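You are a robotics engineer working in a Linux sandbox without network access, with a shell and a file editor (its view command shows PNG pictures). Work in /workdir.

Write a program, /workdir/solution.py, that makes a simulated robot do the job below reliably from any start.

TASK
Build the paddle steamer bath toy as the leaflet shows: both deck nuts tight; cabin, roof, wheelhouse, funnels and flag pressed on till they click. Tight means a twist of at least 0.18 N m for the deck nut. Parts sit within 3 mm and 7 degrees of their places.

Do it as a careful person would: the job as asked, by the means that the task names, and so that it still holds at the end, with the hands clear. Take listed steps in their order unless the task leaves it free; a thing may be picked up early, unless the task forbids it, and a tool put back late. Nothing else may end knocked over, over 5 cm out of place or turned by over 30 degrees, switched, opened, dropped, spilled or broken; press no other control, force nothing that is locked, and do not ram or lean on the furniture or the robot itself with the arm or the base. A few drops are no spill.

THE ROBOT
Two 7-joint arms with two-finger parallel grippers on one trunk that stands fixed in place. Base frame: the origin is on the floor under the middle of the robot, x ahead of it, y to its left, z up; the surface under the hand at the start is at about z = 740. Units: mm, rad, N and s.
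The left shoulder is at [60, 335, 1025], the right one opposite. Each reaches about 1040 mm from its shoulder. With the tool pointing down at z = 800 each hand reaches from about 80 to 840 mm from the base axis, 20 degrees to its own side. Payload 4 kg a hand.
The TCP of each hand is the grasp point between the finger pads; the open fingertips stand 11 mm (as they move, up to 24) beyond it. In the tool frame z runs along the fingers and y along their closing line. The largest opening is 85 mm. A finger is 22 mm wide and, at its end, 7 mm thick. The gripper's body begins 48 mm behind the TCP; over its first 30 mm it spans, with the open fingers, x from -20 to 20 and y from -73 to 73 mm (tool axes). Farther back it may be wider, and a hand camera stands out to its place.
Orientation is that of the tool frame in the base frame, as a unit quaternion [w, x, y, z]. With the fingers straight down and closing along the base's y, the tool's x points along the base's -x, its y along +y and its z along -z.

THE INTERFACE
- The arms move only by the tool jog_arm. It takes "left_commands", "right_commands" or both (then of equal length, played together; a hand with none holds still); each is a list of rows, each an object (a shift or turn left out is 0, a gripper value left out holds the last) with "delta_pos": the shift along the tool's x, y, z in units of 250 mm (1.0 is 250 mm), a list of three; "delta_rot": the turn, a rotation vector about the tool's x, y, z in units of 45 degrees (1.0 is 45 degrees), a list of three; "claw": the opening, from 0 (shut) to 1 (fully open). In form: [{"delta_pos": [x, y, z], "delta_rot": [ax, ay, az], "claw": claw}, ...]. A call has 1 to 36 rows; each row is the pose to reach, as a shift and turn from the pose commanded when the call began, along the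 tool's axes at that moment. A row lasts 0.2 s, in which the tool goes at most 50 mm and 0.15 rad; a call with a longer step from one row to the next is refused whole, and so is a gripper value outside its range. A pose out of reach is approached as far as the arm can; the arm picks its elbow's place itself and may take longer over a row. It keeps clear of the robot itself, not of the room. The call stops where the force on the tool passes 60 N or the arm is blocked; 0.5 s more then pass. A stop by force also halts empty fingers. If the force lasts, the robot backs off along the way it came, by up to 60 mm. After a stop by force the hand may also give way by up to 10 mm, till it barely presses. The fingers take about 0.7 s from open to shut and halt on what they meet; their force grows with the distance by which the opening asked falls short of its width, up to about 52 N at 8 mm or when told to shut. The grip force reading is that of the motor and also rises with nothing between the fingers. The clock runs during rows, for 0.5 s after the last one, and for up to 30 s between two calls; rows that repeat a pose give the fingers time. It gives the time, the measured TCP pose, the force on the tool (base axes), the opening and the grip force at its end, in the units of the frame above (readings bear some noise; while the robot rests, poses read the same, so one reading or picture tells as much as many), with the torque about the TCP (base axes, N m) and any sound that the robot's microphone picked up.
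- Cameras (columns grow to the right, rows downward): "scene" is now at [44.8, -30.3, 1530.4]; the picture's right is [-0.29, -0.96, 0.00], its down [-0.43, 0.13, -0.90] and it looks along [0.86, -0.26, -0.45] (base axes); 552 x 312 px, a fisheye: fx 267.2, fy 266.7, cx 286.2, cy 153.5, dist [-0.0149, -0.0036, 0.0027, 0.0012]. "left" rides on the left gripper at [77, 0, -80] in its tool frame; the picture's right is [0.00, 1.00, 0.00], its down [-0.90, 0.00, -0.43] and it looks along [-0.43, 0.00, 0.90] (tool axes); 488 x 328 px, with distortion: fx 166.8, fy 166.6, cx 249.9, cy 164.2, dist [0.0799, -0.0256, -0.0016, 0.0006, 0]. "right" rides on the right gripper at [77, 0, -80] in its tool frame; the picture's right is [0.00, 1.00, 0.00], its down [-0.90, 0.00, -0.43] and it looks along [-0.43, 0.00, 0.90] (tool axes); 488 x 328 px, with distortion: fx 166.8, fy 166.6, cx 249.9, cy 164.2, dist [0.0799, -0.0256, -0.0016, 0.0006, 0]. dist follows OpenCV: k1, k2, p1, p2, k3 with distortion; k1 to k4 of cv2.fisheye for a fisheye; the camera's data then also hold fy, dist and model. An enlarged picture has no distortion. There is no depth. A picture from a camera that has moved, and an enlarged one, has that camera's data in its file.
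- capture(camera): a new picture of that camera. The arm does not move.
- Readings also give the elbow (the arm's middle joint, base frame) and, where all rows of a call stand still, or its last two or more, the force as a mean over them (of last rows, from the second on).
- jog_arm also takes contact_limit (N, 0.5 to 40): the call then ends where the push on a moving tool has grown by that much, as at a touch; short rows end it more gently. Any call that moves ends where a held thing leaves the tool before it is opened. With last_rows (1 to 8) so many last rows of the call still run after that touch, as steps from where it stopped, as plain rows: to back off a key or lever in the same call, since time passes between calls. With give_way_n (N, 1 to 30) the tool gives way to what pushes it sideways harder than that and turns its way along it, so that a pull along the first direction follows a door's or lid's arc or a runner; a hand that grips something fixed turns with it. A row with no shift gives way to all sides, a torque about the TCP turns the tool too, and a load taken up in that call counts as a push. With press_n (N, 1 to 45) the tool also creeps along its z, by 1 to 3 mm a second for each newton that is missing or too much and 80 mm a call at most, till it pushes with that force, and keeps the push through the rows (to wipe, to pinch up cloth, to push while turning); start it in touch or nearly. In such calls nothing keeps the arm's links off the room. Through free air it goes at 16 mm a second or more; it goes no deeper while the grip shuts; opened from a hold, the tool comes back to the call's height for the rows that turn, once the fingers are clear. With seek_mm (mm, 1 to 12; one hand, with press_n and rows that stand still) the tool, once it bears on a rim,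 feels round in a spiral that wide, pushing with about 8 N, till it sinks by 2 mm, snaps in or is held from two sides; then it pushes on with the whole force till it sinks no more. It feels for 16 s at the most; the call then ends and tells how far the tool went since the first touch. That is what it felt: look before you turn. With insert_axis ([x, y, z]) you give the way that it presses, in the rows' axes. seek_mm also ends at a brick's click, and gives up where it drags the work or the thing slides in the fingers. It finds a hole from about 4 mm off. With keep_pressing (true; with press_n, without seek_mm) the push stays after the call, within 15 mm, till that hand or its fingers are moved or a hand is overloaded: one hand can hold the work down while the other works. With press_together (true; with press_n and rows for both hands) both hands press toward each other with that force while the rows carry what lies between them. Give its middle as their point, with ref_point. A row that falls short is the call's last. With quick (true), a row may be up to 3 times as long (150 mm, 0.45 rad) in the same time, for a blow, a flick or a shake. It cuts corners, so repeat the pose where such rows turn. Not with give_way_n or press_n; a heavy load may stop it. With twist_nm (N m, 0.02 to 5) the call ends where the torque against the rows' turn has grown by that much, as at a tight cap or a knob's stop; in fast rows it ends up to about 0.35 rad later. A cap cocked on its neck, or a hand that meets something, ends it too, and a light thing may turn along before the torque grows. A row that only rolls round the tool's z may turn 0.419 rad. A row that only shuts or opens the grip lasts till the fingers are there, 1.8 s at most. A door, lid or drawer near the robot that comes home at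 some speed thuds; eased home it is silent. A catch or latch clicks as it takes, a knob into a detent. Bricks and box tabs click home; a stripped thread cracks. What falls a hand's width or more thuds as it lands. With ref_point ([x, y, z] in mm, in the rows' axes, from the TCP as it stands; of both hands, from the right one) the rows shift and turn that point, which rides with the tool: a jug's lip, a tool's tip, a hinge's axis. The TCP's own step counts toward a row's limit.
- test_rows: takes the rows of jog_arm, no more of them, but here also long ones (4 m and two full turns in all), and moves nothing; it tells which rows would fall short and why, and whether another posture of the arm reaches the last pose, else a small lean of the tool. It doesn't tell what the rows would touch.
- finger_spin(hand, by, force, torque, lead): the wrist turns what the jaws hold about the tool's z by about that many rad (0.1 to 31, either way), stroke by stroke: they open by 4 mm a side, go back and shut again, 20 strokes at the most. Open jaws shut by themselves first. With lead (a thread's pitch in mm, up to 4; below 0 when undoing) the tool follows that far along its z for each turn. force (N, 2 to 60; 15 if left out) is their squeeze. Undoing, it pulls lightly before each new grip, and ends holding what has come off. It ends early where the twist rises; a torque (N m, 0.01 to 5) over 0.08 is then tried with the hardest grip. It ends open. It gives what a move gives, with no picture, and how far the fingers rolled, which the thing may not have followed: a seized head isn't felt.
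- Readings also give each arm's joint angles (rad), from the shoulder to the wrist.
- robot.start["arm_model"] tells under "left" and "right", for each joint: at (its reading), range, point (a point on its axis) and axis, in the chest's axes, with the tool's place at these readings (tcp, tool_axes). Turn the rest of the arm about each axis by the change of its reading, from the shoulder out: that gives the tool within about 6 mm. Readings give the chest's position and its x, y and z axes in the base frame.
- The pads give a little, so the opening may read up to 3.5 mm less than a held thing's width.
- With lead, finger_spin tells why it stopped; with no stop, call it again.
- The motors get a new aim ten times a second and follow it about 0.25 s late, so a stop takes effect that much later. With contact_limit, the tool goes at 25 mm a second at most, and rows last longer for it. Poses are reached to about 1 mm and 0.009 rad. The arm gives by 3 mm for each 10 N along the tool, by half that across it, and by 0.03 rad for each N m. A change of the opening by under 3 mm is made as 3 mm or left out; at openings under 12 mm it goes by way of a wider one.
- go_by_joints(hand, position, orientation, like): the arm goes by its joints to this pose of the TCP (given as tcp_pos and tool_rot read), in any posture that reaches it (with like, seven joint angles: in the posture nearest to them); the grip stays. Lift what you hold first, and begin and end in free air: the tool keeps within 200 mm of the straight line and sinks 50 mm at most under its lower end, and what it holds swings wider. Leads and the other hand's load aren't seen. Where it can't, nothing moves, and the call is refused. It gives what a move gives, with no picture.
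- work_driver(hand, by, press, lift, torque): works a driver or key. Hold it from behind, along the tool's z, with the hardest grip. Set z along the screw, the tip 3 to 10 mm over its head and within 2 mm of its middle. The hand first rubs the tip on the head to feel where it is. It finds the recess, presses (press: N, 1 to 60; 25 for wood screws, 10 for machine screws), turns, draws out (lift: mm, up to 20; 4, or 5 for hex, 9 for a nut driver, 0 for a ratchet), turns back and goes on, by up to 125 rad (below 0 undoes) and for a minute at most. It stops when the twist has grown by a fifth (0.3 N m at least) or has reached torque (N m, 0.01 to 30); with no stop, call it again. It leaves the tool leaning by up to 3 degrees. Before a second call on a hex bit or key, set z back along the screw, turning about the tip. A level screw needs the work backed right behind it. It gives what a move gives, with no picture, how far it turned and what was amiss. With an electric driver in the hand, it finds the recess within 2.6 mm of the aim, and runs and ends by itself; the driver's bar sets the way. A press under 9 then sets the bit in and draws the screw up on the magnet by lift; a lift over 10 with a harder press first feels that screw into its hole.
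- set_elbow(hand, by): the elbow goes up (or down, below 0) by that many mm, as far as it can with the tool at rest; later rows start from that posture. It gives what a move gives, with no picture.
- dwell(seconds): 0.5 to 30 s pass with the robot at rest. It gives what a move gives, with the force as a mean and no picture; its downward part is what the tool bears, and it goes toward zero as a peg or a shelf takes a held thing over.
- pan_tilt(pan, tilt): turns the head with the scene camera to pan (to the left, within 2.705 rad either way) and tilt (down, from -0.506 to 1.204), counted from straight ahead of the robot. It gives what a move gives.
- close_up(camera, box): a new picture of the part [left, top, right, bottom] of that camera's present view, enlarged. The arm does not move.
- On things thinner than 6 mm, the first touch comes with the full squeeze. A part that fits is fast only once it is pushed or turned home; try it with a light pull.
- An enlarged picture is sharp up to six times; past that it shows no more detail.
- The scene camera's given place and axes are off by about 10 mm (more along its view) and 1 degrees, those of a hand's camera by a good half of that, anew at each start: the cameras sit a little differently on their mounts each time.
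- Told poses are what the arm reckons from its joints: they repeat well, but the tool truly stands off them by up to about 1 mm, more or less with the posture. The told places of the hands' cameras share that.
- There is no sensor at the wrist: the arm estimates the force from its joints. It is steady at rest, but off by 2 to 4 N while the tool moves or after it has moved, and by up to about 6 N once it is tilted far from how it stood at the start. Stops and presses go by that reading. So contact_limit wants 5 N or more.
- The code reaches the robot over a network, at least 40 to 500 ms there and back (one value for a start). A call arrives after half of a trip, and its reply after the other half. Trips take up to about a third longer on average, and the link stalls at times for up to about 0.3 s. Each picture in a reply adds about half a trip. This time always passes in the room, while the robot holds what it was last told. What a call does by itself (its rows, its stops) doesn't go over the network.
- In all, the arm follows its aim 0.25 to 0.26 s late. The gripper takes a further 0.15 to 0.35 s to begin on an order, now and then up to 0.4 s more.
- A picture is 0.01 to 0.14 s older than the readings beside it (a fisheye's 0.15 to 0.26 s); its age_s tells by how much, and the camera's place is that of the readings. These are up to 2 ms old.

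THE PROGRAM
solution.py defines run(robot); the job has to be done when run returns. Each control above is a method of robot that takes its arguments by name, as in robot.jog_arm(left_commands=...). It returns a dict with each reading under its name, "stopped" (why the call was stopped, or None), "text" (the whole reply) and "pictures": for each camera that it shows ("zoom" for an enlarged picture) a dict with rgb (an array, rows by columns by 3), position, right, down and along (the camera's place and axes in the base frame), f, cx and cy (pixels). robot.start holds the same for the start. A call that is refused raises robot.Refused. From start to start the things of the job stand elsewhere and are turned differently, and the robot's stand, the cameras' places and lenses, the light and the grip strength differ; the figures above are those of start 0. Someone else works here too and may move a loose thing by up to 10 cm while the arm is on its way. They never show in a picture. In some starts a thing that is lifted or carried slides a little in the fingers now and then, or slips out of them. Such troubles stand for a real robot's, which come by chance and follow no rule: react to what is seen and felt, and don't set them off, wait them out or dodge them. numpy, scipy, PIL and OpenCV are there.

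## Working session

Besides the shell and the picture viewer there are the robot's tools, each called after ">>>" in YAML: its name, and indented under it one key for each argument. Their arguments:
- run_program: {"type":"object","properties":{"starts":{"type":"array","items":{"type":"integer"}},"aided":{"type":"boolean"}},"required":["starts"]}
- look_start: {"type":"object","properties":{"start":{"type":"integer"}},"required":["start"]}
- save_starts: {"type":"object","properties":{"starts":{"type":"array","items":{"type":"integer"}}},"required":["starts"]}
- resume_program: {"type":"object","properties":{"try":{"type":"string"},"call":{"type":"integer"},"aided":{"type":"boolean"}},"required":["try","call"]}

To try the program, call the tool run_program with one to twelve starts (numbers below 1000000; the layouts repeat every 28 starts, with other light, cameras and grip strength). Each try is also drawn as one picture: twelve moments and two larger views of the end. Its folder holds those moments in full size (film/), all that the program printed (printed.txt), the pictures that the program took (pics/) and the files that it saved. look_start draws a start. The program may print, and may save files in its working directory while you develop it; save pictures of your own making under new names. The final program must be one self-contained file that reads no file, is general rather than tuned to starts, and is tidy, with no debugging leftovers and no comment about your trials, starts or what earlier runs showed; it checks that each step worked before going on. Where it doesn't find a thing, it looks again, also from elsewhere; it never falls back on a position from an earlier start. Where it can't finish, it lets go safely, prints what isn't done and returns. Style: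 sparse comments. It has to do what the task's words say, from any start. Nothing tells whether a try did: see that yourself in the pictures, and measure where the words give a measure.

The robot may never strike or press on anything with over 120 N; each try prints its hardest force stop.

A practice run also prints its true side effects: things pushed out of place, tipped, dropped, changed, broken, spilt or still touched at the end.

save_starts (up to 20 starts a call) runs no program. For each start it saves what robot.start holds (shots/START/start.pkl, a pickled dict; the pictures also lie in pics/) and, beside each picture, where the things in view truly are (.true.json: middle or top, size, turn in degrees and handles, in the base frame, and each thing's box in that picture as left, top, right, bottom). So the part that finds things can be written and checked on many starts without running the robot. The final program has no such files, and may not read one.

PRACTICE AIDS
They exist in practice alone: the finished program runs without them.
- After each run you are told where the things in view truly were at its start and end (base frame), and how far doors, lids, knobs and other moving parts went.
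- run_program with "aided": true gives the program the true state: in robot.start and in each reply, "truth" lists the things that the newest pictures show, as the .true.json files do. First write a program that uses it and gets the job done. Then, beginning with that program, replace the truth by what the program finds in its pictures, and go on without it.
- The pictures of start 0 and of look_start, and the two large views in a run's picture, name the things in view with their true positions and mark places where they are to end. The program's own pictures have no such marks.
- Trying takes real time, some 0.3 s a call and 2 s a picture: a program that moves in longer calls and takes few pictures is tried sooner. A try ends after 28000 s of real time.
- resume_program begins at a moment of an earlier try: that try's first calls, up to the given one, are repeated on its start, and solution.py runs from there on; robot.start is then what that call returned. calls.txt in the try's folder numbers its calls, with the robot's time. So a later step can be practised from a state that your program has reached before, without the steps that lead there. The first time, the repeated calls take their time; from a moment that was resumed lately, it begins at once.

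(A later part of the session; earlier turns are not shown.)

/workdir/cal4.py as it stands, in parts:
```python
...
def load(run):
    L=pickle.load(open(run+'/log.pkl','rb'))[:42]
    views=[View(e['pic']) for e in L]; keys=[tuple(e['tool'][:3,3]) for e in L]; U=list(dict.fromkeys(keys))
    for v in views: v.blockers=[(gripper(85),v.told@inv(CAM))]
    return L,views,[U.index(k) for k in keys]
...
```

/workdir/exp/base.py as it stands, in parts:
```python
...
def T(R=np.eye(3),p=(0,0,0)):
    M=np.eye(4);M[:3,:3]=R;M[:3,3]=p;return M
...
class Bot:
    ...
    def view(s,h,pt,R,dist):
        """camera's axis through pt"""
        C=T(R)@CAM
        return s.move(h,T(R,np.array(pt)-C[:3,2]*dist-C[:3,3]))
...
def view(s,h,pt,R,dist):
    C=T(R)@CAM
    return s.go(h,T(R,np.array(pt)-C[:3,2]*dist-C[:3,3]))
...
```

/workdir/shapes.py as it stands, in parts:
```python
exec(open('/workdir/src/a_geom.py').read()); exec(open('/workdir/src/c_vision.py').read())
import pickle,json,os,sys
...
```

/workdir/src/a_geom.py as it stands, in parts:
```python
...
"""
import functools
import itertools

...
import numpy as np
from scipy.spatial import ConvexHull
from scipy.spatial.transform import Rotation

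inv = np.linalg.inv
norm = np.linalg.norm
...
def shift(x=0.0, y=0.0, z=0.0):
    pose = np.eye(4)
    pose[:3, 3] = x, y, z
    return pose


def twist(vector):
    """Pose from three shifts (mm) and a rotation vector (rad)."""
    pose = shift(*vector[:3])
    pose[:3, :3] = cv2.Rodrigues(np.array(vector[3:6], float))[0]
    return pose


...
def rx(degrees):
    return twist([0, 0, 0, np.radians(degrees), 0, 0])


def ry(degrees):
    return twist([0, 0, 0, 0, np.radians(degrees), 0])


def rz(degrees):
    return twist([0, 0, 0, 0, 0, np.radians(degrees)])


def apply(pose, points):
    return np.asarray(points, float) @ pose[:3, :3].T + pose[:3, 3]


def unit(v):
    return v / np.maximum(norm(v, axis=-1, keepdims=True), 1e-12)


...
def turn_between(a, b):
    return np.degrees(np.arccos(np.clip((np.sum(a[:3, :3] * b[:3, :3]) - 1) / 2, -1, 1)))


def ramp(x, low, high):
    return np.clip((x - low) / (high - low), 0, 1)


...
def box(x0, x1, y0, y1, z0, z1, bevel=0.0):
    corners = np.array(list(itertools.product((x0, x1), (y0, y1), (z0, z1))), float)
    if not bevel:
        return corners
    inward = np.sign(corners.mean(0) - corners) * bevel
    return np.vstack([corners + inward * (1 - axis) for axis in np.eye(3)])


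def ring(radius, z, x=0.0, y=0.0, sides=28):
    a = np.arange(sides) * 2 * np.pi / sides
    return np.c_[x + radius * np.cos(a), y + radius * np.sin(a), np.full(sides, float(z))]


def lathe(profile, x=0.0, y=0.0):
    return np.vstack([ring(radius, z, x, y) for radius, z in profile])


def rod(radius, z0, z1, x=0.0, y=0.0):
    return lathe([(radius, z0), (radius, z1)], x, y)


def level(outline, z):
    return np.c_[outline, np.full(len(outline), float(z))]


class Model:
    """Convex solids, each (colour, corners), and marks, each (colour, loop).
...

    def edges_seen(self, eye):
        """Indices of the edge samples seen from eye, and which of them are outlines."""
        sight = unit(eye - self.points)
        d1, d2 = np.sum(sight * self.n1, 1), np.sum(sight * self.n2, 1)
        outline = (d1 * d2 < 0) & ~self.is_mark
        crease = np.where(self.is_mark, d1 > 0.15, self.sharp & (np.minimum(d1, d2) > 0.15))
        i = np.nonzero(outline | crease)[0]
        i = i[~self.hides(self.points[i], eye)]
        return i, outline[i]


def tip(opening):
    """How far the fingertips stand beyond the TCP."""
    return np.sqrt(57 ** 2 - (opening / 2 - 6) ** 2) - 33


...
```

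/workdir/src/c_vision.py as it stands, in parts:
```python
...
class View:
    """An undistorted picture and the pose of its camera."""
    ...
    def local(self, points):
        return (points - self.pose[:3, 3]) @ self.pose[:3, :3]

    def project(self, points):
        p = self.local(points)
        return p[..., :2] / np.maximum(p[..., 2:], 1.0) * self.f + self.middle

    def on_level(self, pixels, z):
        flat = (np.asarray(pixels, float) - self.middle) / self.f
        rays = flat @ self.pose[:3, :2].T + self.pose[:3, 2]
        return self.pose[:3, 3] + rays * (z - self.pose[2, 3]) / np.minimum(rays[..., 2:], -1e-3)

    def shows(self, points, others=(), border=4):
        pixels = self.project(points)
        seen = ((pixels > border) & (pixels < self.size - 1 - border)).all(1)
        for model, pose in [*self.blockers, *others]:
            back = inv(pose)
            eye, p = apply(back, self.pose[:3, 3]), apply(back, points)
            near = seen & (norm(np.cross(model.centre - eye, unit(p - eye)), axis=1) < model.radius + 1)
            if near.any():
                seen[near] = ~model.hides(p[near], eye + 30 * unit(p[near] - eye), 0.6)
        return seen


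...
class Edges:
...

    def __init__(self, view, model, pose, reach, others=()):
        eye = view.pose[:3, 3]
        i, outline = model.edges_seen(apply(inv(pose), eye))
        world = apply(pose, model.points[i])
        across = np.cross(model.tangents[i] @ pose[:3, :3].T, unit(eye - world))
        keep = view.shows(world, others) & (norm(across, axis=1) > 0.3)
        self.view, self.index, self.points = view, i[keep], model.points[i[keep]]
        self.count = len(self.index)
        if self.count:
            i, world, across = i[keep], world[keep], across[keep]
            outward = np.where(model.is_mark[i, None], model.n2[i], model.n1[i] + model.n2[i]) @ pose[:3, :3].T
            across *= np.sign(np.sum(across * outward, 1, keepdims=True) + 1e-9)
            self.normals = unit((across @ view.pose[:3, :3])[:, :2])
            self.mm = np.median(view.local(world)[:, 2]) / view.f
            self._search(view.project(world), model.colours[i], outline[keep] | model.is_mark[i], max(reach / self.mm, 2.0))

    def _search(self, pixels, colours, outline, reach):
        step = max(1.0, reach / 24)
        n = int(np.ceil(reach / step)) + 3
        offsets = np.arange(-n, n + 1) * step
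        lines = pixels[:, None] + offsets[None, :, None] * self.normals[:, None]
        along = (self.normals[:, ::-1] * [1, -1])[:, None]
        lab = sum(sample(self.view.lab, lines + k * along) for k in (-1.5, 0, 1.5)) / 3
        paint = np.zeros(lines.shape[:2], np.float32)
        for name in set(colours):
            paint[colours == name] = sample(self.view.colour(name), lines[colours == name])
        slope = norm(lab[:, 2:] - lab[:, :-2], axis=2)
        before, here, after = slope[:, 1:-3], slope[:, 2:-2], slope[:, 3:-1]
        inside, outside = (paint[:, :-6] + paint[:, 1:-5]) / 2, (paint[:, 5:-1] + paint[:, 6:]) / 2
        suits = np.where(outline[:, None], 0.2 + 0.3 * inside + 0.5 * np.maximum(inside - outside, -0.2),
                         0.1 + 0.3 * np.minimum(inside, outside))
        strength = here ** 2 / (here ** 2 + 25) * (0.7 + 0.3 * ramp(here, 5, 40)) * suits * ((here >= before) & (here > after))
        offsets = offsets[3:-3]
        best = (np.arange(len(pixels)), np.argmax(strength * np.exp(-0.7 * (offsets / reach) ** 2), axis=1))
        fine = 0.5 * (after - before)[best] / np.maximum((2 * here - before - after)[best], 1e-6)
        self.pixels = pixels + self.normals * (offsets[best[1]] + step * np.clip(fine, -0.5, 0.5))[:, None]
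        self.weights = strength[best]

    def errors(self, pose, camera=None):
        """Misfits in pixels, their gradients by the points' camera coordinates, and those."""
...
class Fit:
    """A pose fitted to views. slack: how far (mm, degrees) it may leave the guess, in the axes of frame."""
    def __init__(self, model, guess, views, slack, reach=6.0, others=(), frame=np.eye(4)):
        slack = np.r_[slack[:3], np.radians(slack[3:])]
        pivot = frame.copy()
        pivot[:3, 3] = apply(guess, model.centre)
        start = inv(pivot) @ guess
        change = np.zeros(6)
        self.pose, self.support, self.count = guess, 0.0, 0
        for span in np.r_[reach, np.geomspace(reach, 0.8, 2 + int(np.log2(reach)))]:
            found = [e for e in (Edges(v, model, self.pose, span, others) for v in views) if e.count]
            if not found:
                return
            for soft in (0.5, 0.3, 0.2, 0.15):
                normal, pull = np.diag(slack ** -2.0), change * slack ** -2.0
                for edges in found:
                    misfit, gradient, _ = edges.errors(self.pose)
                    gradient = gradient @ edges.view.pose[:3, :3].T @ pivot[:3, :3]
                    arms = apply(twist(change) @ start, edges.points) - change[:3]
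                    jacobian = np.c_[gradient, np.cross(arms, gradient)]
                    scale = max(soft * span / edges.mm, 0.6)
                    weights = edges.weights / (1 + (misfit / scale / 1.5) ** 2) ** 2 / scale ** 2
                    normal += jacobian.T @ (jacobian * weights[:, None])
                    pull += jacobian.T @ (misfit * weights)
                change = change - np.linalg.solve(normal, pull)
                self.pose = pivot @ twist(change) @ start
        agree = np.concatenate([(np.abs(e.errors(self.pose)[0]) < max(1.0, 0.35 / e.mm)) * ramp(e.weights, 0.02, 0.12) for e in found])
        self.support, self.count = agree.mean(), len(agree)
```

View /workdir/pics/m.png

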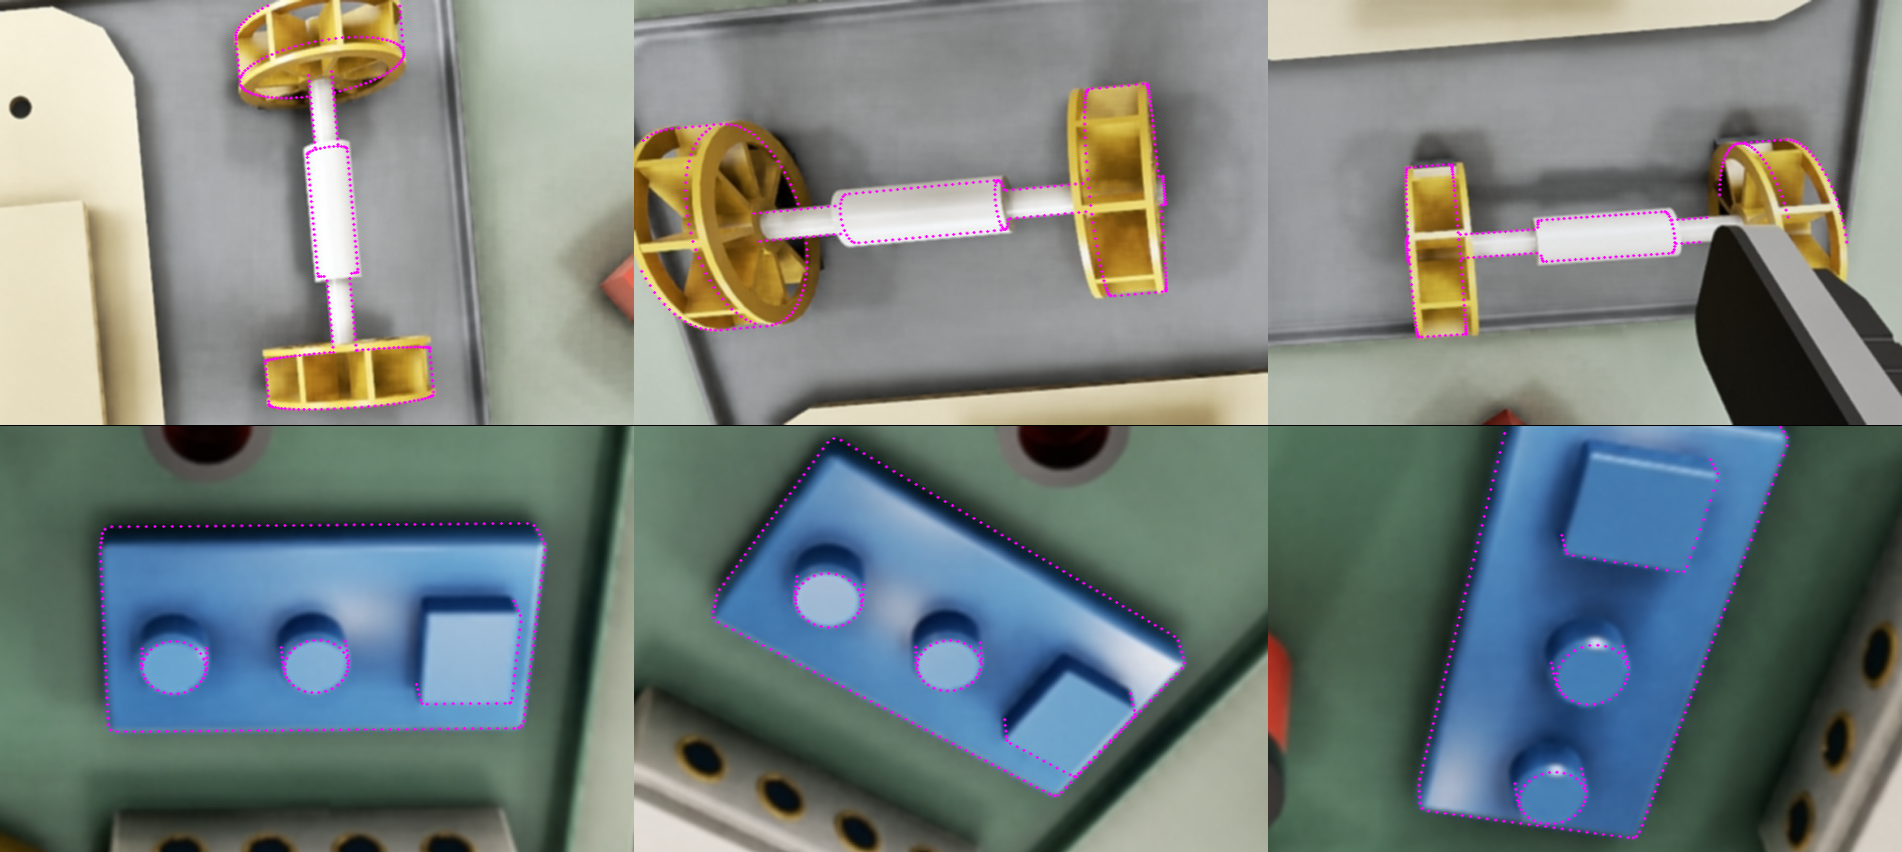

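```bash
cd /workdir && cat > src/b_parts.py <<'EOF'


# ---------------------------------------------------------------- the kit (x runs from bow to stern)

def inset(outline, by):
    ahead = unit(np.roll(outline, -1, 0) - outline)[:, ::-1] * [-1, 1]
    behind = np.roll(ahead, 1, 0)
    return outline + (ahead + behind) * by / (1 + np.sum(ahead * behind, 1, keepdims=True))


def walls(bottom, top, height, thickness):
    ribs = np.stack([level(bottom, 0), level(inset(bottom, thickness), 0),
                     level(top, height), level(inset(top, thickness), height)], 1)
    return [np.vstack(pair) for pair in zip(ribs, np.roll(ribs, -1, 0))]


def on_side(azimuth, distance, loop):
    return apply(rz(azimuth) @ shift(0, -distance) @ rx(90), loop)


HALF_PLAN = np.array([(-125, 16), (-100, 32), (-65, 45), (110, 45), (130, 35), (140, 16)], float)
PLAN = np.vstack([[(-140, 0)], HALF_PLAN * [1, -1], HALF_PLAN[::-1]])
STUDS = (-72, 102)


def hull_model():
    keel = PLAN * [0.83, 0.86]
    red = [np.vstack([level(keel, 0), level(keel + (PLAN - keel) / 7, 6)]), rod(7.4, 24, 40, 149)]
    for wall in walls(keel, PLAN, 42, 4.1):
        if np.ptp(wall[:, 0]) < 100:
            red.append(wall)
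            continue
        fore, aft = wall[wall[:, 0] < 0], wall[wall[:, 0] > 0]
        notch = [fore * [0, 1, 1] + [x, 0, 0] for x in (25.5, 34.5)]
        sill = [np.vstack([rib[:2], rib[:2] + (rib[2:] - rib[:2]) * 29 / 42]) for rib in notch]
        red += [np.vstack([fore, notch[0]]), np.vstack([aft, notch[1]]), np.vstack(sill)]
    for s in (1, -1):
        red += [box(-56.5, 10.5, 18.4 * s, 21.5 * s, 1, 14), box(-23 + 30.4 * s, -23 + 33.5 * s, -21.5, 21.5, 1, 14)]
    red += [rod(6.1, 1, 42, x) for x in STUDS]
    studs = [("white", lathe([(4.1, 42), (4.1, 57.5), (3, 60)], x)) for x in STUDS]
    return Model([("red", p) for p in red] + studs, [("red", ring(4.65, 40, 149))], 3)


def tray_model(colour, fixtures):
    turns = np.radians([90 * corner + step for corner in range(4) for step in (1, 30, 60, 89)])
    circle = np.c_[np.cos(turns), np.sin(turns)]
    outline = np.sign(circle) * [127, 102] + 18 * circle
    floor = np.vstack([level(outline, 0), level(outline, TRAY_FLOOR)])
    return Model([(colour, p) for p in [floor] + walls(outline, outline, 11, 3.5)] + [(None, p) for p in fixtures], spacing=3)


def pinch(centre, width, depth, frames=(np.eye(4),), cost=0.0, final=True):
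    """Grasps across the y of each frame, from all round, with the fingertips depth beyond centre.

    Only a final grasp may put the part in its place.
    """
    back = shift(0, 0, depth - tip(width))
    return [Grasp(shift(*centre) @ frame @ ry(tilt) @ rx(180) @ rz(flip) @ back, width, cost, final)
            for frame in frames for tilt in range(0, 360, 10) for flip in (0, 180)]


class Kind:
    """A sort of thing. turns leave it unchanged; each of downs may point down when it rests."""

    def __init__(self, name, model, turns=(np.eye(4),), downs=((0, 0, -1),), grasps=()):
        self.name, self.model, self.turns, self.grasps = name, model, np.array(turns), grasps
        self.paint = model.solids[0][0]
        self.rests = []
        for down in downs:
            rest = twist(np.r_[0, 0, 0, Rotation.align_vectors([[0, 0, -1]], [down])[0].as_rotvec()])
            self.rests.append(shift(*-apply(rest, model.centre)[:2], -apply(rest, model.corners)[:, 2].min()) @ rest)

    def resting_poses(self, step):
        """The different ways to rest at the origin, step degrees apart."""
        poses = []
        for rest in self.rests:
            alike = np.sum((rest @ self.turns @ inv(rest))[:, 2, 2] > 0.999)
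            span = 360 / alike if alike < 8 else step
            poses += [rz(yaw) @ rest for yaw in np.arange(0, span - 1e-6, step)]
        return poses

    def nearest(self, pose, other):
        """Of the poses that look like pose, the one turned least from other."""
        alike = pose @ self.turns
        return alike[np.argmax(np.sum(alike[:, :3, :3] * other[:3, :3], (1, 2)))]


Grasp = collections.namedtuple("Grasp", "tool width cost final")
TRAY_FLOOR = 4
ROUND = [rz(a) for a in range(0, 360, 15)]
ACROSS = ROUND[:12]
HALF_TURN = [rz(0), rz(180)]
END_OR_SIDE = [(0, 0, -1), (1, 0, 0), (0, 0, 1)]
ANY_FACE = [(0, 0, -1), (0, 1, 0), (1, 0, 0), (0, 0, 1)]

GREEN_TRAY = Kind("green tray", tray_model("tray", [
    rod(7, 1, 18, 40, -88), rod(7, 1, 40, -98, -86), rod(3, 1, 18, -45, -30), rod(4, 1, 11, -108, -34)]))
GREY_TRAY = Kind("grey tray", tray_model("grey", [
    box(x - 10, x + 10, y - 2, y + 2, 1, 10) for x in (-12, 102) for y in (-77, -43)]))
LEAFLET = Kind("leaflet", Model([
    ("white", apply(ry(30), box(0, 3, -210, 210, 3, 110))),
    (None, np.array([(x, y, z) for y in (-208, 208) for x, z in ((2, 0), (195, 0), (155, 265), (195, 265))], float))], spacing=6))

HULL = Kind("hull", hull_model(), grasps=[
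    g for s in (1, -1) for g in pinch((6, 41.5 * s, 32), 4, 10, [rx(-8.5 * s)])])
BALLAST = Kind(
    "ballast block", Model([("grey", box(-30, 30, -18, 18, -13, 13))]),
    HALF_TURN + [rx(180), ry(180)], ANY_FACE[:3],
    pinch((0, 0, 0), 36, 2) + pinch((0, 0, 0), 60, 2, [rz(90)], 1, False) + pinch((0, 0, 0), 26, 2, [rx(90)], 1, False))
AXLE = Kind(
    "paddle wheel axle", Model([("yellow", rod(29, 48, 67)), ("yellow", rod(29, -67, -48)),
                                ("white", rod(4, -69, 69)), ("white", rod(8, -24, 24))]),
    ROUND + [turn @ rx(180) for turn in ROUND], [(1, 0, 0), (0, 0, -1)], pinch((0, 0, 0), 16, 10, ACROSS))
DECK = Kind(
    "deck", Model([("cream", np.vstack([level(PLAN, 3.5), level(PLAN, 4)])), ("cream", box(-31, 61, -22, 22, 3.6, 16)),
                   ("cream", rod(7.6, 3.6, 20, -111)), (None, np.vstack([level(inset(PLAN, 0.3), z) for z in (0, 3.2)]))],
                  [("cream", ring(4.4, 4, x)) for x in STUDS] + [("cream", ring(4.6, 20, -111))], 3),
    grasps=pinch((15, 0, 10), 44, 4.5) + pinch((-15, 0, 10), 44, 4.5, cost=1))
NUT = Kind(
    "deck nut", Model([("blue", lathe([(13.45, 0), (13.45, 12.2), (10.9, 16.5)]))], [("blue", ring(4.5, 0)[::-1])], 1.5),
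    ROUND, END_OR_SIDE, pinch((0, 0, 7), 27, 4, ACROSS))
CABIN = Kind(
    "cabin", Model([("white", box(-50.1, 50.1, -26.1, 26.1, 0, 30, 1.4)), ("white", box(-46.2, 46.2, -22.2, 22.2, 2, 36, 0.5))],
                   [("yellow", on_side(a, 26.4, ring(5, 0, x, 18, 16))) for a in (0, 180) for x in (-33, -11, 11, 33)]),
    HALF_TURN, ANY_FACE,
    pinch((0, 0, 16), 52, 6) + pinch((30, 0, 16), 52, 6, cost=1) + pinch((-30, 0, 16), 52, 6, cost=1)
    + pinch((0, 0, 16.3), 57.7, 3.6, [rx(20), rx(-20)], 3, False))
ROOF = Kind(
    "cabin roof", Model([("blue", box(-50, 50, -25.9, 25.9, 0, 11, 1.2)), ("blue", box(-44.6, -23.4, -12, 12, 2, 19))]
                        + [("blue", lathe([(8, 2), (8, 19.5), (7, 21)], x)) for x in (2, 34)]),
    downs=[(0, 0, -1), (0, 0, 1)],
    grasps=pinch((0, 0, 6), 52, 4.5) + pinch((25, 0, 6), 52, 4.5, cost=1) + pinch((-25, 0, 6), 52, 4.5, cost=1)
    + pinch((2, 0, 16), 16, 3.5, ACROSS[::3], 2))
WHEELHOUSE = Kind(
    "wheelhouse", Model([("yellow", box(-14, 14, -16, 16, 0, 26, 1.3))],
                        [("yellow", on_side(a + b, d, level([(-w, 13), (w, 13), (w, 22), (-w, 22)], 0.2)))
                         for a, d, w in ((0, 16, 10), (90, 14, 12)) for b in (0, 180)], 1.5),
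    HALF_TURN, ANY_FACE,
    pinch((0, 0, 13), 32, 6) + pinch((0, 0, 13), 28, 6, [rz(90)]) + pinch((0, 0, 13), 26, 6, [rx(90)], 1, False)
    + pinch((0, 0, 13), 39, 6, [rz(15), rz(-15)], 3, False) + pinch((0, 0, 13), 36, 6, [rz(75), rz(105)], 3, False))
FUNNEL = Kind(
    "funnel", Model([("red", rod(11.4, 0, 35)), ("dark", rod(12.15, 35, 44))],
                    [("dark", ring(8.4, 44)), ("red", ring(8.4, 0)[::-1])], 1.5),
    ROUND, END_OR_SIDE, pinch((0, 0, 22), 23, 7, ACROSS) + pinch((0, 0, 33), 24, 7, ACROSS, 0.5))
MAST = Kind(
    "mast", Model([("white", rod(6.2, 15, 60.2)), ("white", lathe([(4.1, 60.2), (4.1, 81.6), (3.4, 82.6)])),
                   ("white", lathe([(3.1, 82.6), (3.1, 97), (2.4, 98)])), ("white", lathe([(3.3, 0), (4.1, 1), (4.1, 15)]))], spacing=1.5),
    ROUND, END_OR_SIDE[:2], pinch((0, 0, 48), 12, 5, ACROSS))
BASKET = Kind(
    "lookout basket", Model([("red", lathe([(11.2, 0), (12.1, 14)]))], [("red", ring(10.15, 14)), ("red", ring(4.5, 0)[::-1])], 1.5),
    ROUND, END_OR_SIDE, pinch((0, 0, 7), 24, 4.5, ACROSS))
FLAG = Kind(
    "flag", Model([("green", lathe([(6.15, 0), (6.15, 19.1), (4.15, 22)])),
                   ("green", np.array([(x, y, z) for y in (1, -1) for x, z in ((5, 4), (5, 20), (26, 12))], float))], spacing=1.2),
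    downs=[(0, 0, -1), (0.2, 0.98, 0), (0.2, -0.98, 0)],
    grasps=pinch((0, 0, 12), 12, 6) + [g for s in (1, -1) for g in pinch((9.6, -2 * s, 12), 32, 5.7, [rz(-11.5 * s)], 1)])
RUDDER = Kind(
    "rudder", Model([("yellow", lathe([(7.25, 0), (7.25, 14.1), (4.9, 16.1)])), ("yellow", lathe([(2.9, -18), (4.05, -16.7), (4.05, 1)])),
                     ("yellow", box(9.6, 29.9, -1.8, 1.8, -33.8, 2, 0.6)), ("yellow", box(4, 16, -1.8, 1.8, 0.5, 7, 0.3))], spacing=1.5),
    downs=[(0, 0, -1), (0.18, 0.98, 0), (0.18, -0.98, 0)],
    grasps=pinch((0, 0, 8), 14, 5) + [g for s in (1, -1) for g in pinch((11.1, -2 * s, 3), 37, 6.5, [rz(-10.5 * s)], 1)])
EOF
python3 - <<'EOF'
import re
p='/workdir/src/a_geom.py'; s=open(p).read()
s=s.replace("import functools\n","import collections\nimport functools\n").replace("from scipy.spatial import ConvexHull\n","from scipy.optimize import least_squares\nfrom scipy.spatial import ConvexHull, KDTree\n")
s=s.replace("def edges_seen(self, eye):","def edges_seen(self, eye, most=1500):").replace("        i = np.nonzero(outline | crease)[0]\n","        i = np.nonzero(outline | crease)[0]\n        i = i[::1 + len(i) // most]\n")
s=s.replace('''        return i, outline[i]
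''','''        return i, outline[i] | self.is_mark[i]
''')
open(p,'w').write(s)
p='/workdir/src/c_vision.py'; s=open(p).read()
old=s[s.index('    def __init__(self, view, model, pose, reach, others=()):'):s.index('    def _search(self')]
new='''    def __init__(self, view, model, pose, reach, others=()):
        self.view = view
        self.index, outline, pixels, self.normals = view.edges(model, pose)
        seen = view.shows(apply(pose, model.points[self.index]), others)
        self.index, self.normals = self.index[seen], self.normals[seen]
        self.points, self.count, self.share = model.points[self.index], seen.sum(), seen.mean()
        if self.count:
            self.mm = np.median(view.local(apply(pose, self.points))[:, 2]) / view.f
            self._search(pixels[seen], model.colours[self.index], outline[seen], max(reach / self.mm, 2.0))

'''
s=s.replace(old,new)
s=s.replace('''    def shows(self, points, others=(), border=4):''','''    def edges(self, model, pose, most=1500):
        """A model's edge samples: their indices, whether they are outlines, their pixels and outward normals."""
        eye = self.pose[:3, 3]
        i, outline = model.edges_seen(apply(inv(pose), eye), most)
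        points = apply(pose, model.points[i])
        across = np.cross(model.tangents[i] @ pose[:3, :3].T, unit(eye - points))
        outward = np.where(model.is_mark[i, None], model.n2[i], model.n1[i] + model.n2[i]) @ pose[:3, :3].T
        across *= np.sign(np.sum(across * outward, 1, keepdims=True) + 1e-9)
        keep = norm(across, axis=1) > 0.3
        return i[keep], outline[keep], self.project(points[keep]), unit((across[keep] @ self.pose[:3, :3])[:, :2])

    def covered(self, things):
        mask = np.zeros(self.rgb.shape[:2], np.uint8)
        for model, pose in [*self.blockers, *things]:
            for _, corners in model.solids:
                corners = apply(pose, corners)
                if self.local(corners)[:, 2].min() > 10:
                    cv2.fillConvexPoly(mask, cv2.convexHull(self.project(corners).round().astype(np.int32)), 1)
        return cv2.dilate(mask, np.ones((3, 3)))

    def shows(self, points, others=(), border=4):''')
s=s.replace("        self.weights = strength[best]\n","        self.weights, self.paint = strength[best], inside[best]\n")
s=s.replace("        self.pose, self.support, self.count = guess, 0.0, 0\n","        self.pose, self.score, self.share = guess, 0.0, 0.0\n")
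s=s[:s.index("        agree = np.concatenate")]+'''        agree = [(np.abs(e.errors(self.pose)[0]) < max(1.0, 0.35 / e.mm)) * ramp(e.weights, 0.02, 0.12) * (0.3 + 0.7 * e.paint)
                 for e in found]
        self.share = max(e.share for e in found)
        self.score = np.concatenate(agree).mean()


def stitch(pictures, f):
    """One picture from enlarged ones that a camera took without moving."""
    low = np.min([[-p["cx"] / p["f"], -p["cy"] / p["f"]] for p in pictures], 0)
    high = np.max([(np.array(p["rgb"].shape[1::-1]) - [p["cx"], p["cy"]]) / p["f"] for p in pictures], 0)
    size = tuple(((high - low) * f).astype(int))
    total = np.zeros((*size[::-1], 4), np.float32)
    for p in pictures:
        k = f / p["f"]
        rows, columns = (np.minimum(np.arange(n), np.arange(n)[::-1]) for n in p["rgb"].shape[:2])
        warp = np.c_[k * np.eye(2), -low * f - k * np.array([p["cx"], p["cy"]])]
        rgb = cv2.warpAffine(p["rgb"], warp, size, flags=cv2.INTER_CUBIC).astype(np.float32)
        weight = cv2.warpAffine(np.minimum.outer(rows, columns).astype(np.float32), warp, size)[..., None]
        both = (weight[..., 0] > 2) & (total[..., 3] > 2)
        if both.any():
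            rgb *= np.median(total[both, :3] / total[both, 3:] / (rgb[both] + 0.5), 0)
        total += np.dstack([rgb * weight, weight])
    return dict(pictures[0], rgb=total[..., :3] / (total[..., 3:] + 1e-6), f=f, cx=-low[0] * f, cy=-low[1] * f)


class Window:
    """A shrunk patch of a view, in which a model's edges are slid about to find where they match."""

    def __init__(self, view, hidden, pixel, shrink, slide, radius):
        self.view, self.pixel, self.shrink, self.slide = view, pixel, shrink, int(slide / shrink) + 1
        self.half = self.slide + int(1.5 * radius / shrink) + 3
        lab = self._cut(view.lab)
        self.slopes = [cv2.Sobel(lab, -1, 1, 0) / 4, cv2.Sobel(lab, -1, 0, 1) / 4]
        self.hidden = self._cut(hidden.astype(np.float32))
        self.paint = functools.cache(lambda colour: self._cut(view.colour(colour)))
        self.response = functools.cache(self._response)

    def _cut(self, image):
        side = 2 * self.half + 1
        whole = int(round(side * self.shrink))
        patch = cv2.warpAffine(image, np.c_[np.eye(2), (whole - 1) / 2 - self.pixel], (whole, whole))
        return cv2.resize(patch, (side, side), interpolation=cv2.INTER_AREA)

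    def _response(self, colour, outline, sector):
        c, s = np.cos(sector * np.pi / 8), np.sin(sector * np.pi / 8)
        across = np.sum((c * self.slopes[0] + s * self.slopes[1]) ** 2, 2)
        total = np.sum(self.slopes[0] ** 2 + self.slopes[1] ** 2, 2)
        inside, outside = (np.roll(self.paint(colour), (round(k * s), round(k * c)), (0, 1)) for k in (1.9, -1.9))
        suits = 0.1 + 0.4 * inside + 0.5 * np.maximum(inside - outside, -0.2) if outline else 0.4 * np.minimum(inside, outside)
        response = (across ** 2 / (total + 25) / (total + 0.1) * suits).astype(np.float32)
        response = 0.8 * cv2.dilate(response, np.ones((3, 3))) + 0.2 * response
        return response + (0.15 - response) * self.hidden

    def match(self, model, pose):
        """The best score for the pose when it is slid about, and the pose there."""
        i, outline, pixels, normals = self.view.edges(model, pose, 120)
        side = 2 * self.slide + 1
        corners = np.clip(((pixels - self.pixel) / self.shrink).round().astype(int) + self.half - self.slide,
                          0, 2 * (self.half - self.slide))
        sectors = np.round(np.arctan2(normals[:, 1], normals[:, 0]) * 8 / np.pi).astype(int) % 16
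        scores = sum(self.response(colour, edge, sector)[v:v + side, u:u + side]
                     for colour, edge, sector, (u, v) in zip(model.colours[i], outline, sectors, corners))
        _, score, _, place = cv2.minMaxLoc(scores)
        centre = apply(pose, model.centre)
        moved = self.view.on_level(self.view.project(centre) + (np.array(place) - self.slide) * self.shrink, centre[2])
        return score / np.sum(np.where(outline, 1, 0.4)), shift(*moved - centre) @ pose


def search(view, kind, region, floor, others=(), poses=None):
    """The best fit for a thing that rests with its middle in region (x0, x1, y0, y1), or None."""
    model = kind.model
    grain = np.clip(model.radius / 22, 0.9, 4.0)
    poses = poses or kind.resting_poses(np.clip(np.degrees(3 * grain / model.radius), 5, 10))
    hidden = view.covered(others)
    height = floor(np.zeros(3)) + min(rest[2] @ np.r_[model.centre, 1] for rest in poses)
    grid = np.stack(np.meshgrid(*map(np.arange, view.size)), -1)
    painted = cv2.morphologyEx(((view.colour(kind.paint) > 0.5) & (hidden == 0)).astype(np.uint8), cv2.MORPH_OPEN, np.ones((2, 2)))
    painted[painted > 0] = within(view.on_level(grid[painted > 0], height), region, model.radius)
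    count, labels = cv2.connectedComponents(cv2.morphologyEx(painted, cv2.MORPH_CLOSE, np.ones((5, 5))))
    sizes = np.sort(np.ptp(model.solids[0][1], axis=0))
    matches = []
    for label in 1 + np.argsort(-np.bincount(labels.ravel())[1:])[:6]:
        pixels = grid[labels == label]
        mm = view.local(view.on_level(pixels.mean(0), height))[2] / view.f
        if len(pixels) * mm ** 2 < 0.3 * sizes[1] * sizes[2] * (0.5 if sizes[2] > 60 else 1):
            continue
        radius = model.radius / mm
        slide = np.minimum(np.abs(np.ptp(pixels, axis=0) / 2 - 0.6 * radius) + 0.6 * radius, 400)
        steps = np.ceil(slide / max(0.1 * view.f, 0.9 * radius)).astype(int)
        for cell in np.ndindex(*steps):
            pixel = (pixels.min(0) + pixels.max(0)) / 2 + slide * ((2 * np.array(cell) + 1) / steps - 1)
            window = Window(view, hidden, pixel, grain / mm, np.max(slide / steps), radius)
            for rest in poses:
                x, y, _ = view.on_level(pixel, floor(np.zeros(3)) + rest[2] @ np.r_[model.centre, 1])
                matches.append(window.match(model, shift(x, y, floor(np.array([x, y, 0]))) @ rest))
    chosen = []
    for score, pose in sorted(matches, key=lambda m: -m[0]):
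        centre = apply(pose, model.centre)
        if len(chosen) < 6 and score > 0.2 and within(centre, region) and all(
                norm(centre - apply(p, model.centre)) > 0.4 * model.radius or turn_between(kind.nearest(pose, p), p) > 25 for p in chosen):
            chosen.append(pose)
    fits = [Fit(model, pose, [view], (10, 10, 1, 2, 2, 10), 2.5 * grain, others) for pose in chosen]
    return max(fits, key=lambda fit: fit.score * ramp(fit.share, 0, 0.7), default=None)


def within(points, region, margin=0.0):
    x, y = points[..., 0], points[..., 1]
    return (x > region[0] - margin) & (x < region[1] + margin) & (y > region[2] - margin) & (y < region[3] + margin)
'''
open(p,'w').write(s)
EOF
cat > lib.py <<'EOF'
import glob,pickle,json,sys,time,os
os.environ['OPENBLAS_NUM_THREADS']='1'
for _f in sorted(glob.glob('/workdir/src/[a-y]_*.py')): exec(compile(open(_f).read(),_f,'exec'))
np.set_printoptions(precision=2,suppress=True,linewidth=200)
def overlay(v,items,s=2,others=()):
    im=cv2.resize(np.clip(v.rgb,0,255).astype('u1'),None,fx=s,fy=s,interpolation=cv2.INTER_CUBIC)
    for m,pose in items:
        i,o=m.edges_seen(apply(inv(pose),v.pose[:3,3])); w=apply(pose,m.points[i]); w=w[v.shows(w,others)]
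        for q in (v.project(w)+.5)*s-.5: cv2.circle(im,tuple(np.round(q*8).astype(int)),6,(255,0,255) if m.solids[0][0]!='red' else (0,255,255),-1,cv2.LINE_AA,3)
    return im
def mosaic(ims,cols,name='/workdir/pics/m.png'):
    h=max(i.shape[0] for i in ims);w=max(i.shape[1] for i in ims);M=np.zeros((h*((len(ims)+cols-1)//cols),w*cols,3),'u1')
    for k,i in enumerate(ims): M[k//cols*h:k//cols*h+i.shape[0],k%cols*w:k%cols*w+i.shape[1]]=i
    cv2.imwrite(name,M[...,::-1])
def truth(layout):
    seen={}
    for c in ['scene','left','right']:
        for t in json.load(open(f'/workdir/shots/{layout%28}/pics/000_{c}.true.json'))['things']:
            if 'centre' in t: seen[(t['name'],tuple(t['centre']))]=t
    return list(seen.values())
EOF
cat > t_survey.py <<'EOF'
import time; t0=time.time()
from lib import *
print('import',time.time()-t0)
ims=[]
for run in sys.argv[1:]:
    d=pickle.load(open(run+'/survey.pkl','rb')); T=d['tiles']; v=View(stitch([T[1],T[0],T[2]],1150)); tr=truth(int(run.split('start')[1]))
    floor=lambda p:742.
    others=[];shown=[];out=[]
    for k in [LEAFLET,GREEN_TRAY,GREY_TRAY,HULL,DECK,AXLE,CABIN,ROOF,BALLAST,MAST,WHEELHOUSE,FUNNEL,FUNNEL,NUT,NUT,RUDDER,BASKET,FLAG]:
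        t0=time.time(); big=k in(LEAFLET,GREEN_TRAY,GREY_TRAY)
        f=search(v,k,(500,1080,-680,680),floor,others,[rz(a)@k.rests[0] for a in range(-24,25,3)] if big else None)
        if f is None: out.append(k.name+' NONE'); continue
        c=apply(f.pose,k.model.centre); e=min([c-t['centre'] for t in tr if k.name.split()[-1] == t['name'].split()[-1]],key=norm,default=np.zeros(3))
        out.append(f"{k.name.split()[-1]} {f.score:.2f} ({e[0]:.0f},{e[1]:.0f}) {time.time()-t0:.1f}s")
        shown.append((k.model,f.pose))
        if 'tray' not in k.name: others.append((k.model,f.pose))
    print(run,' | '.join(out)); im=overlay(v,shown,1); h,w=im.shape[:2]; ims.append(im[h//2-270:h//2+270,w//2-830:w//2+830])
mosaic(ims[:3],1)
EOF
python3 t_survey.py runs/011_start{56,59,36}
```

```text
import 1.1447923183441162
runs/011_start56 leaflet 0.44 (0,0) 0.1s | tray 0.50 (-20,0) 0.1s | tray 0.34 (15,628) 0.2s | hull 0.48 (-21,-5) 0.3s | deck 0.71 (-17,-14) 1.4s | axle 0.71 (-20,-13) 0.3s | cabin 0.36 (-39,3) 0.4s | roof 0.73 (-22,1) 0.1s | block 0.34 (-3,-3) 0.4s | mast 0.38 (177,213) 0.4s | wheelhouse 0.85 (-24,2) 0.3s | funnel 0.75 (-24,-0) 0.2s | funnel 0.58 (-25,-1) 0.2s | nut 1.00 (-19,2) 0.2s | nut 0.96 (-22,-0) 0.1s | rudder 0.70 (-22,4) 0.3s | basket 0.72 (-19,3) 0.1s | flag 0.64 (-20,2) 0.1s
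runs/011_start59 leaflet 1.00 (0,0) 0.2s | tray 0.57 (-3,6) 0.1s | tray 0.33 (-24,670) 0.3s | hull 0.84 (-7,6) 0.4s | deck 0.78 (-6,7) 1.1s | axle 0.81 (-5,8) 0.4s | cabin 0.52 (-0,6) 0.9s | roof 0.95 (-8,7) 0.2s | block 0.58 (-7,4) 0.5s | mast 0.48 (53,-16) 0.5s | wheelhouse 0.94 (-3,8) 0.3s | funnel 0.76 (-1,5) 0.2s | funnel 0.65 (-6,6) 0.1s | nut 1.00 (-2,5) 0.2s | nut 1.00 (-1,5) 0.2s | rudder 0.99 (2,3) 0.2s | basket 0.68 (-3,5) 0.1s | flag 0.63 (1,4) 0.1s
runs/011_start36 leaflet 0.69 (0,0) 0.3s | tray 0.57 (-10,-631) 0.2s | tray 0.46 (4,18) 0.4s | hull 0.69 (-10,12) 0.4s | deck 0.89 (0,18) 1.5s | axle 0.62 (-4,13) 0.3s | cabin 0.46 (-6,9) 0.9s | roof 0.93 (-12,12) 0.2s | block 0.65 (-6,13) 0.5s | mast 0.40 (341,235) 0.6s | wheelhouse 0.96 (-3,8) 0.3s | funnel 0.78 (-6,9) 0.2s | funnel 0.69 (-6,10) 0.2s | nut 1.00 (-8,11) 0.2s | nut 1.00 (-6,10) 0.1s | rudder 0.90 (-5,8) 0.3s | basket 0.78 (-6,9) 0.1s | flag 0.65 (-4,9) 0.1s
```

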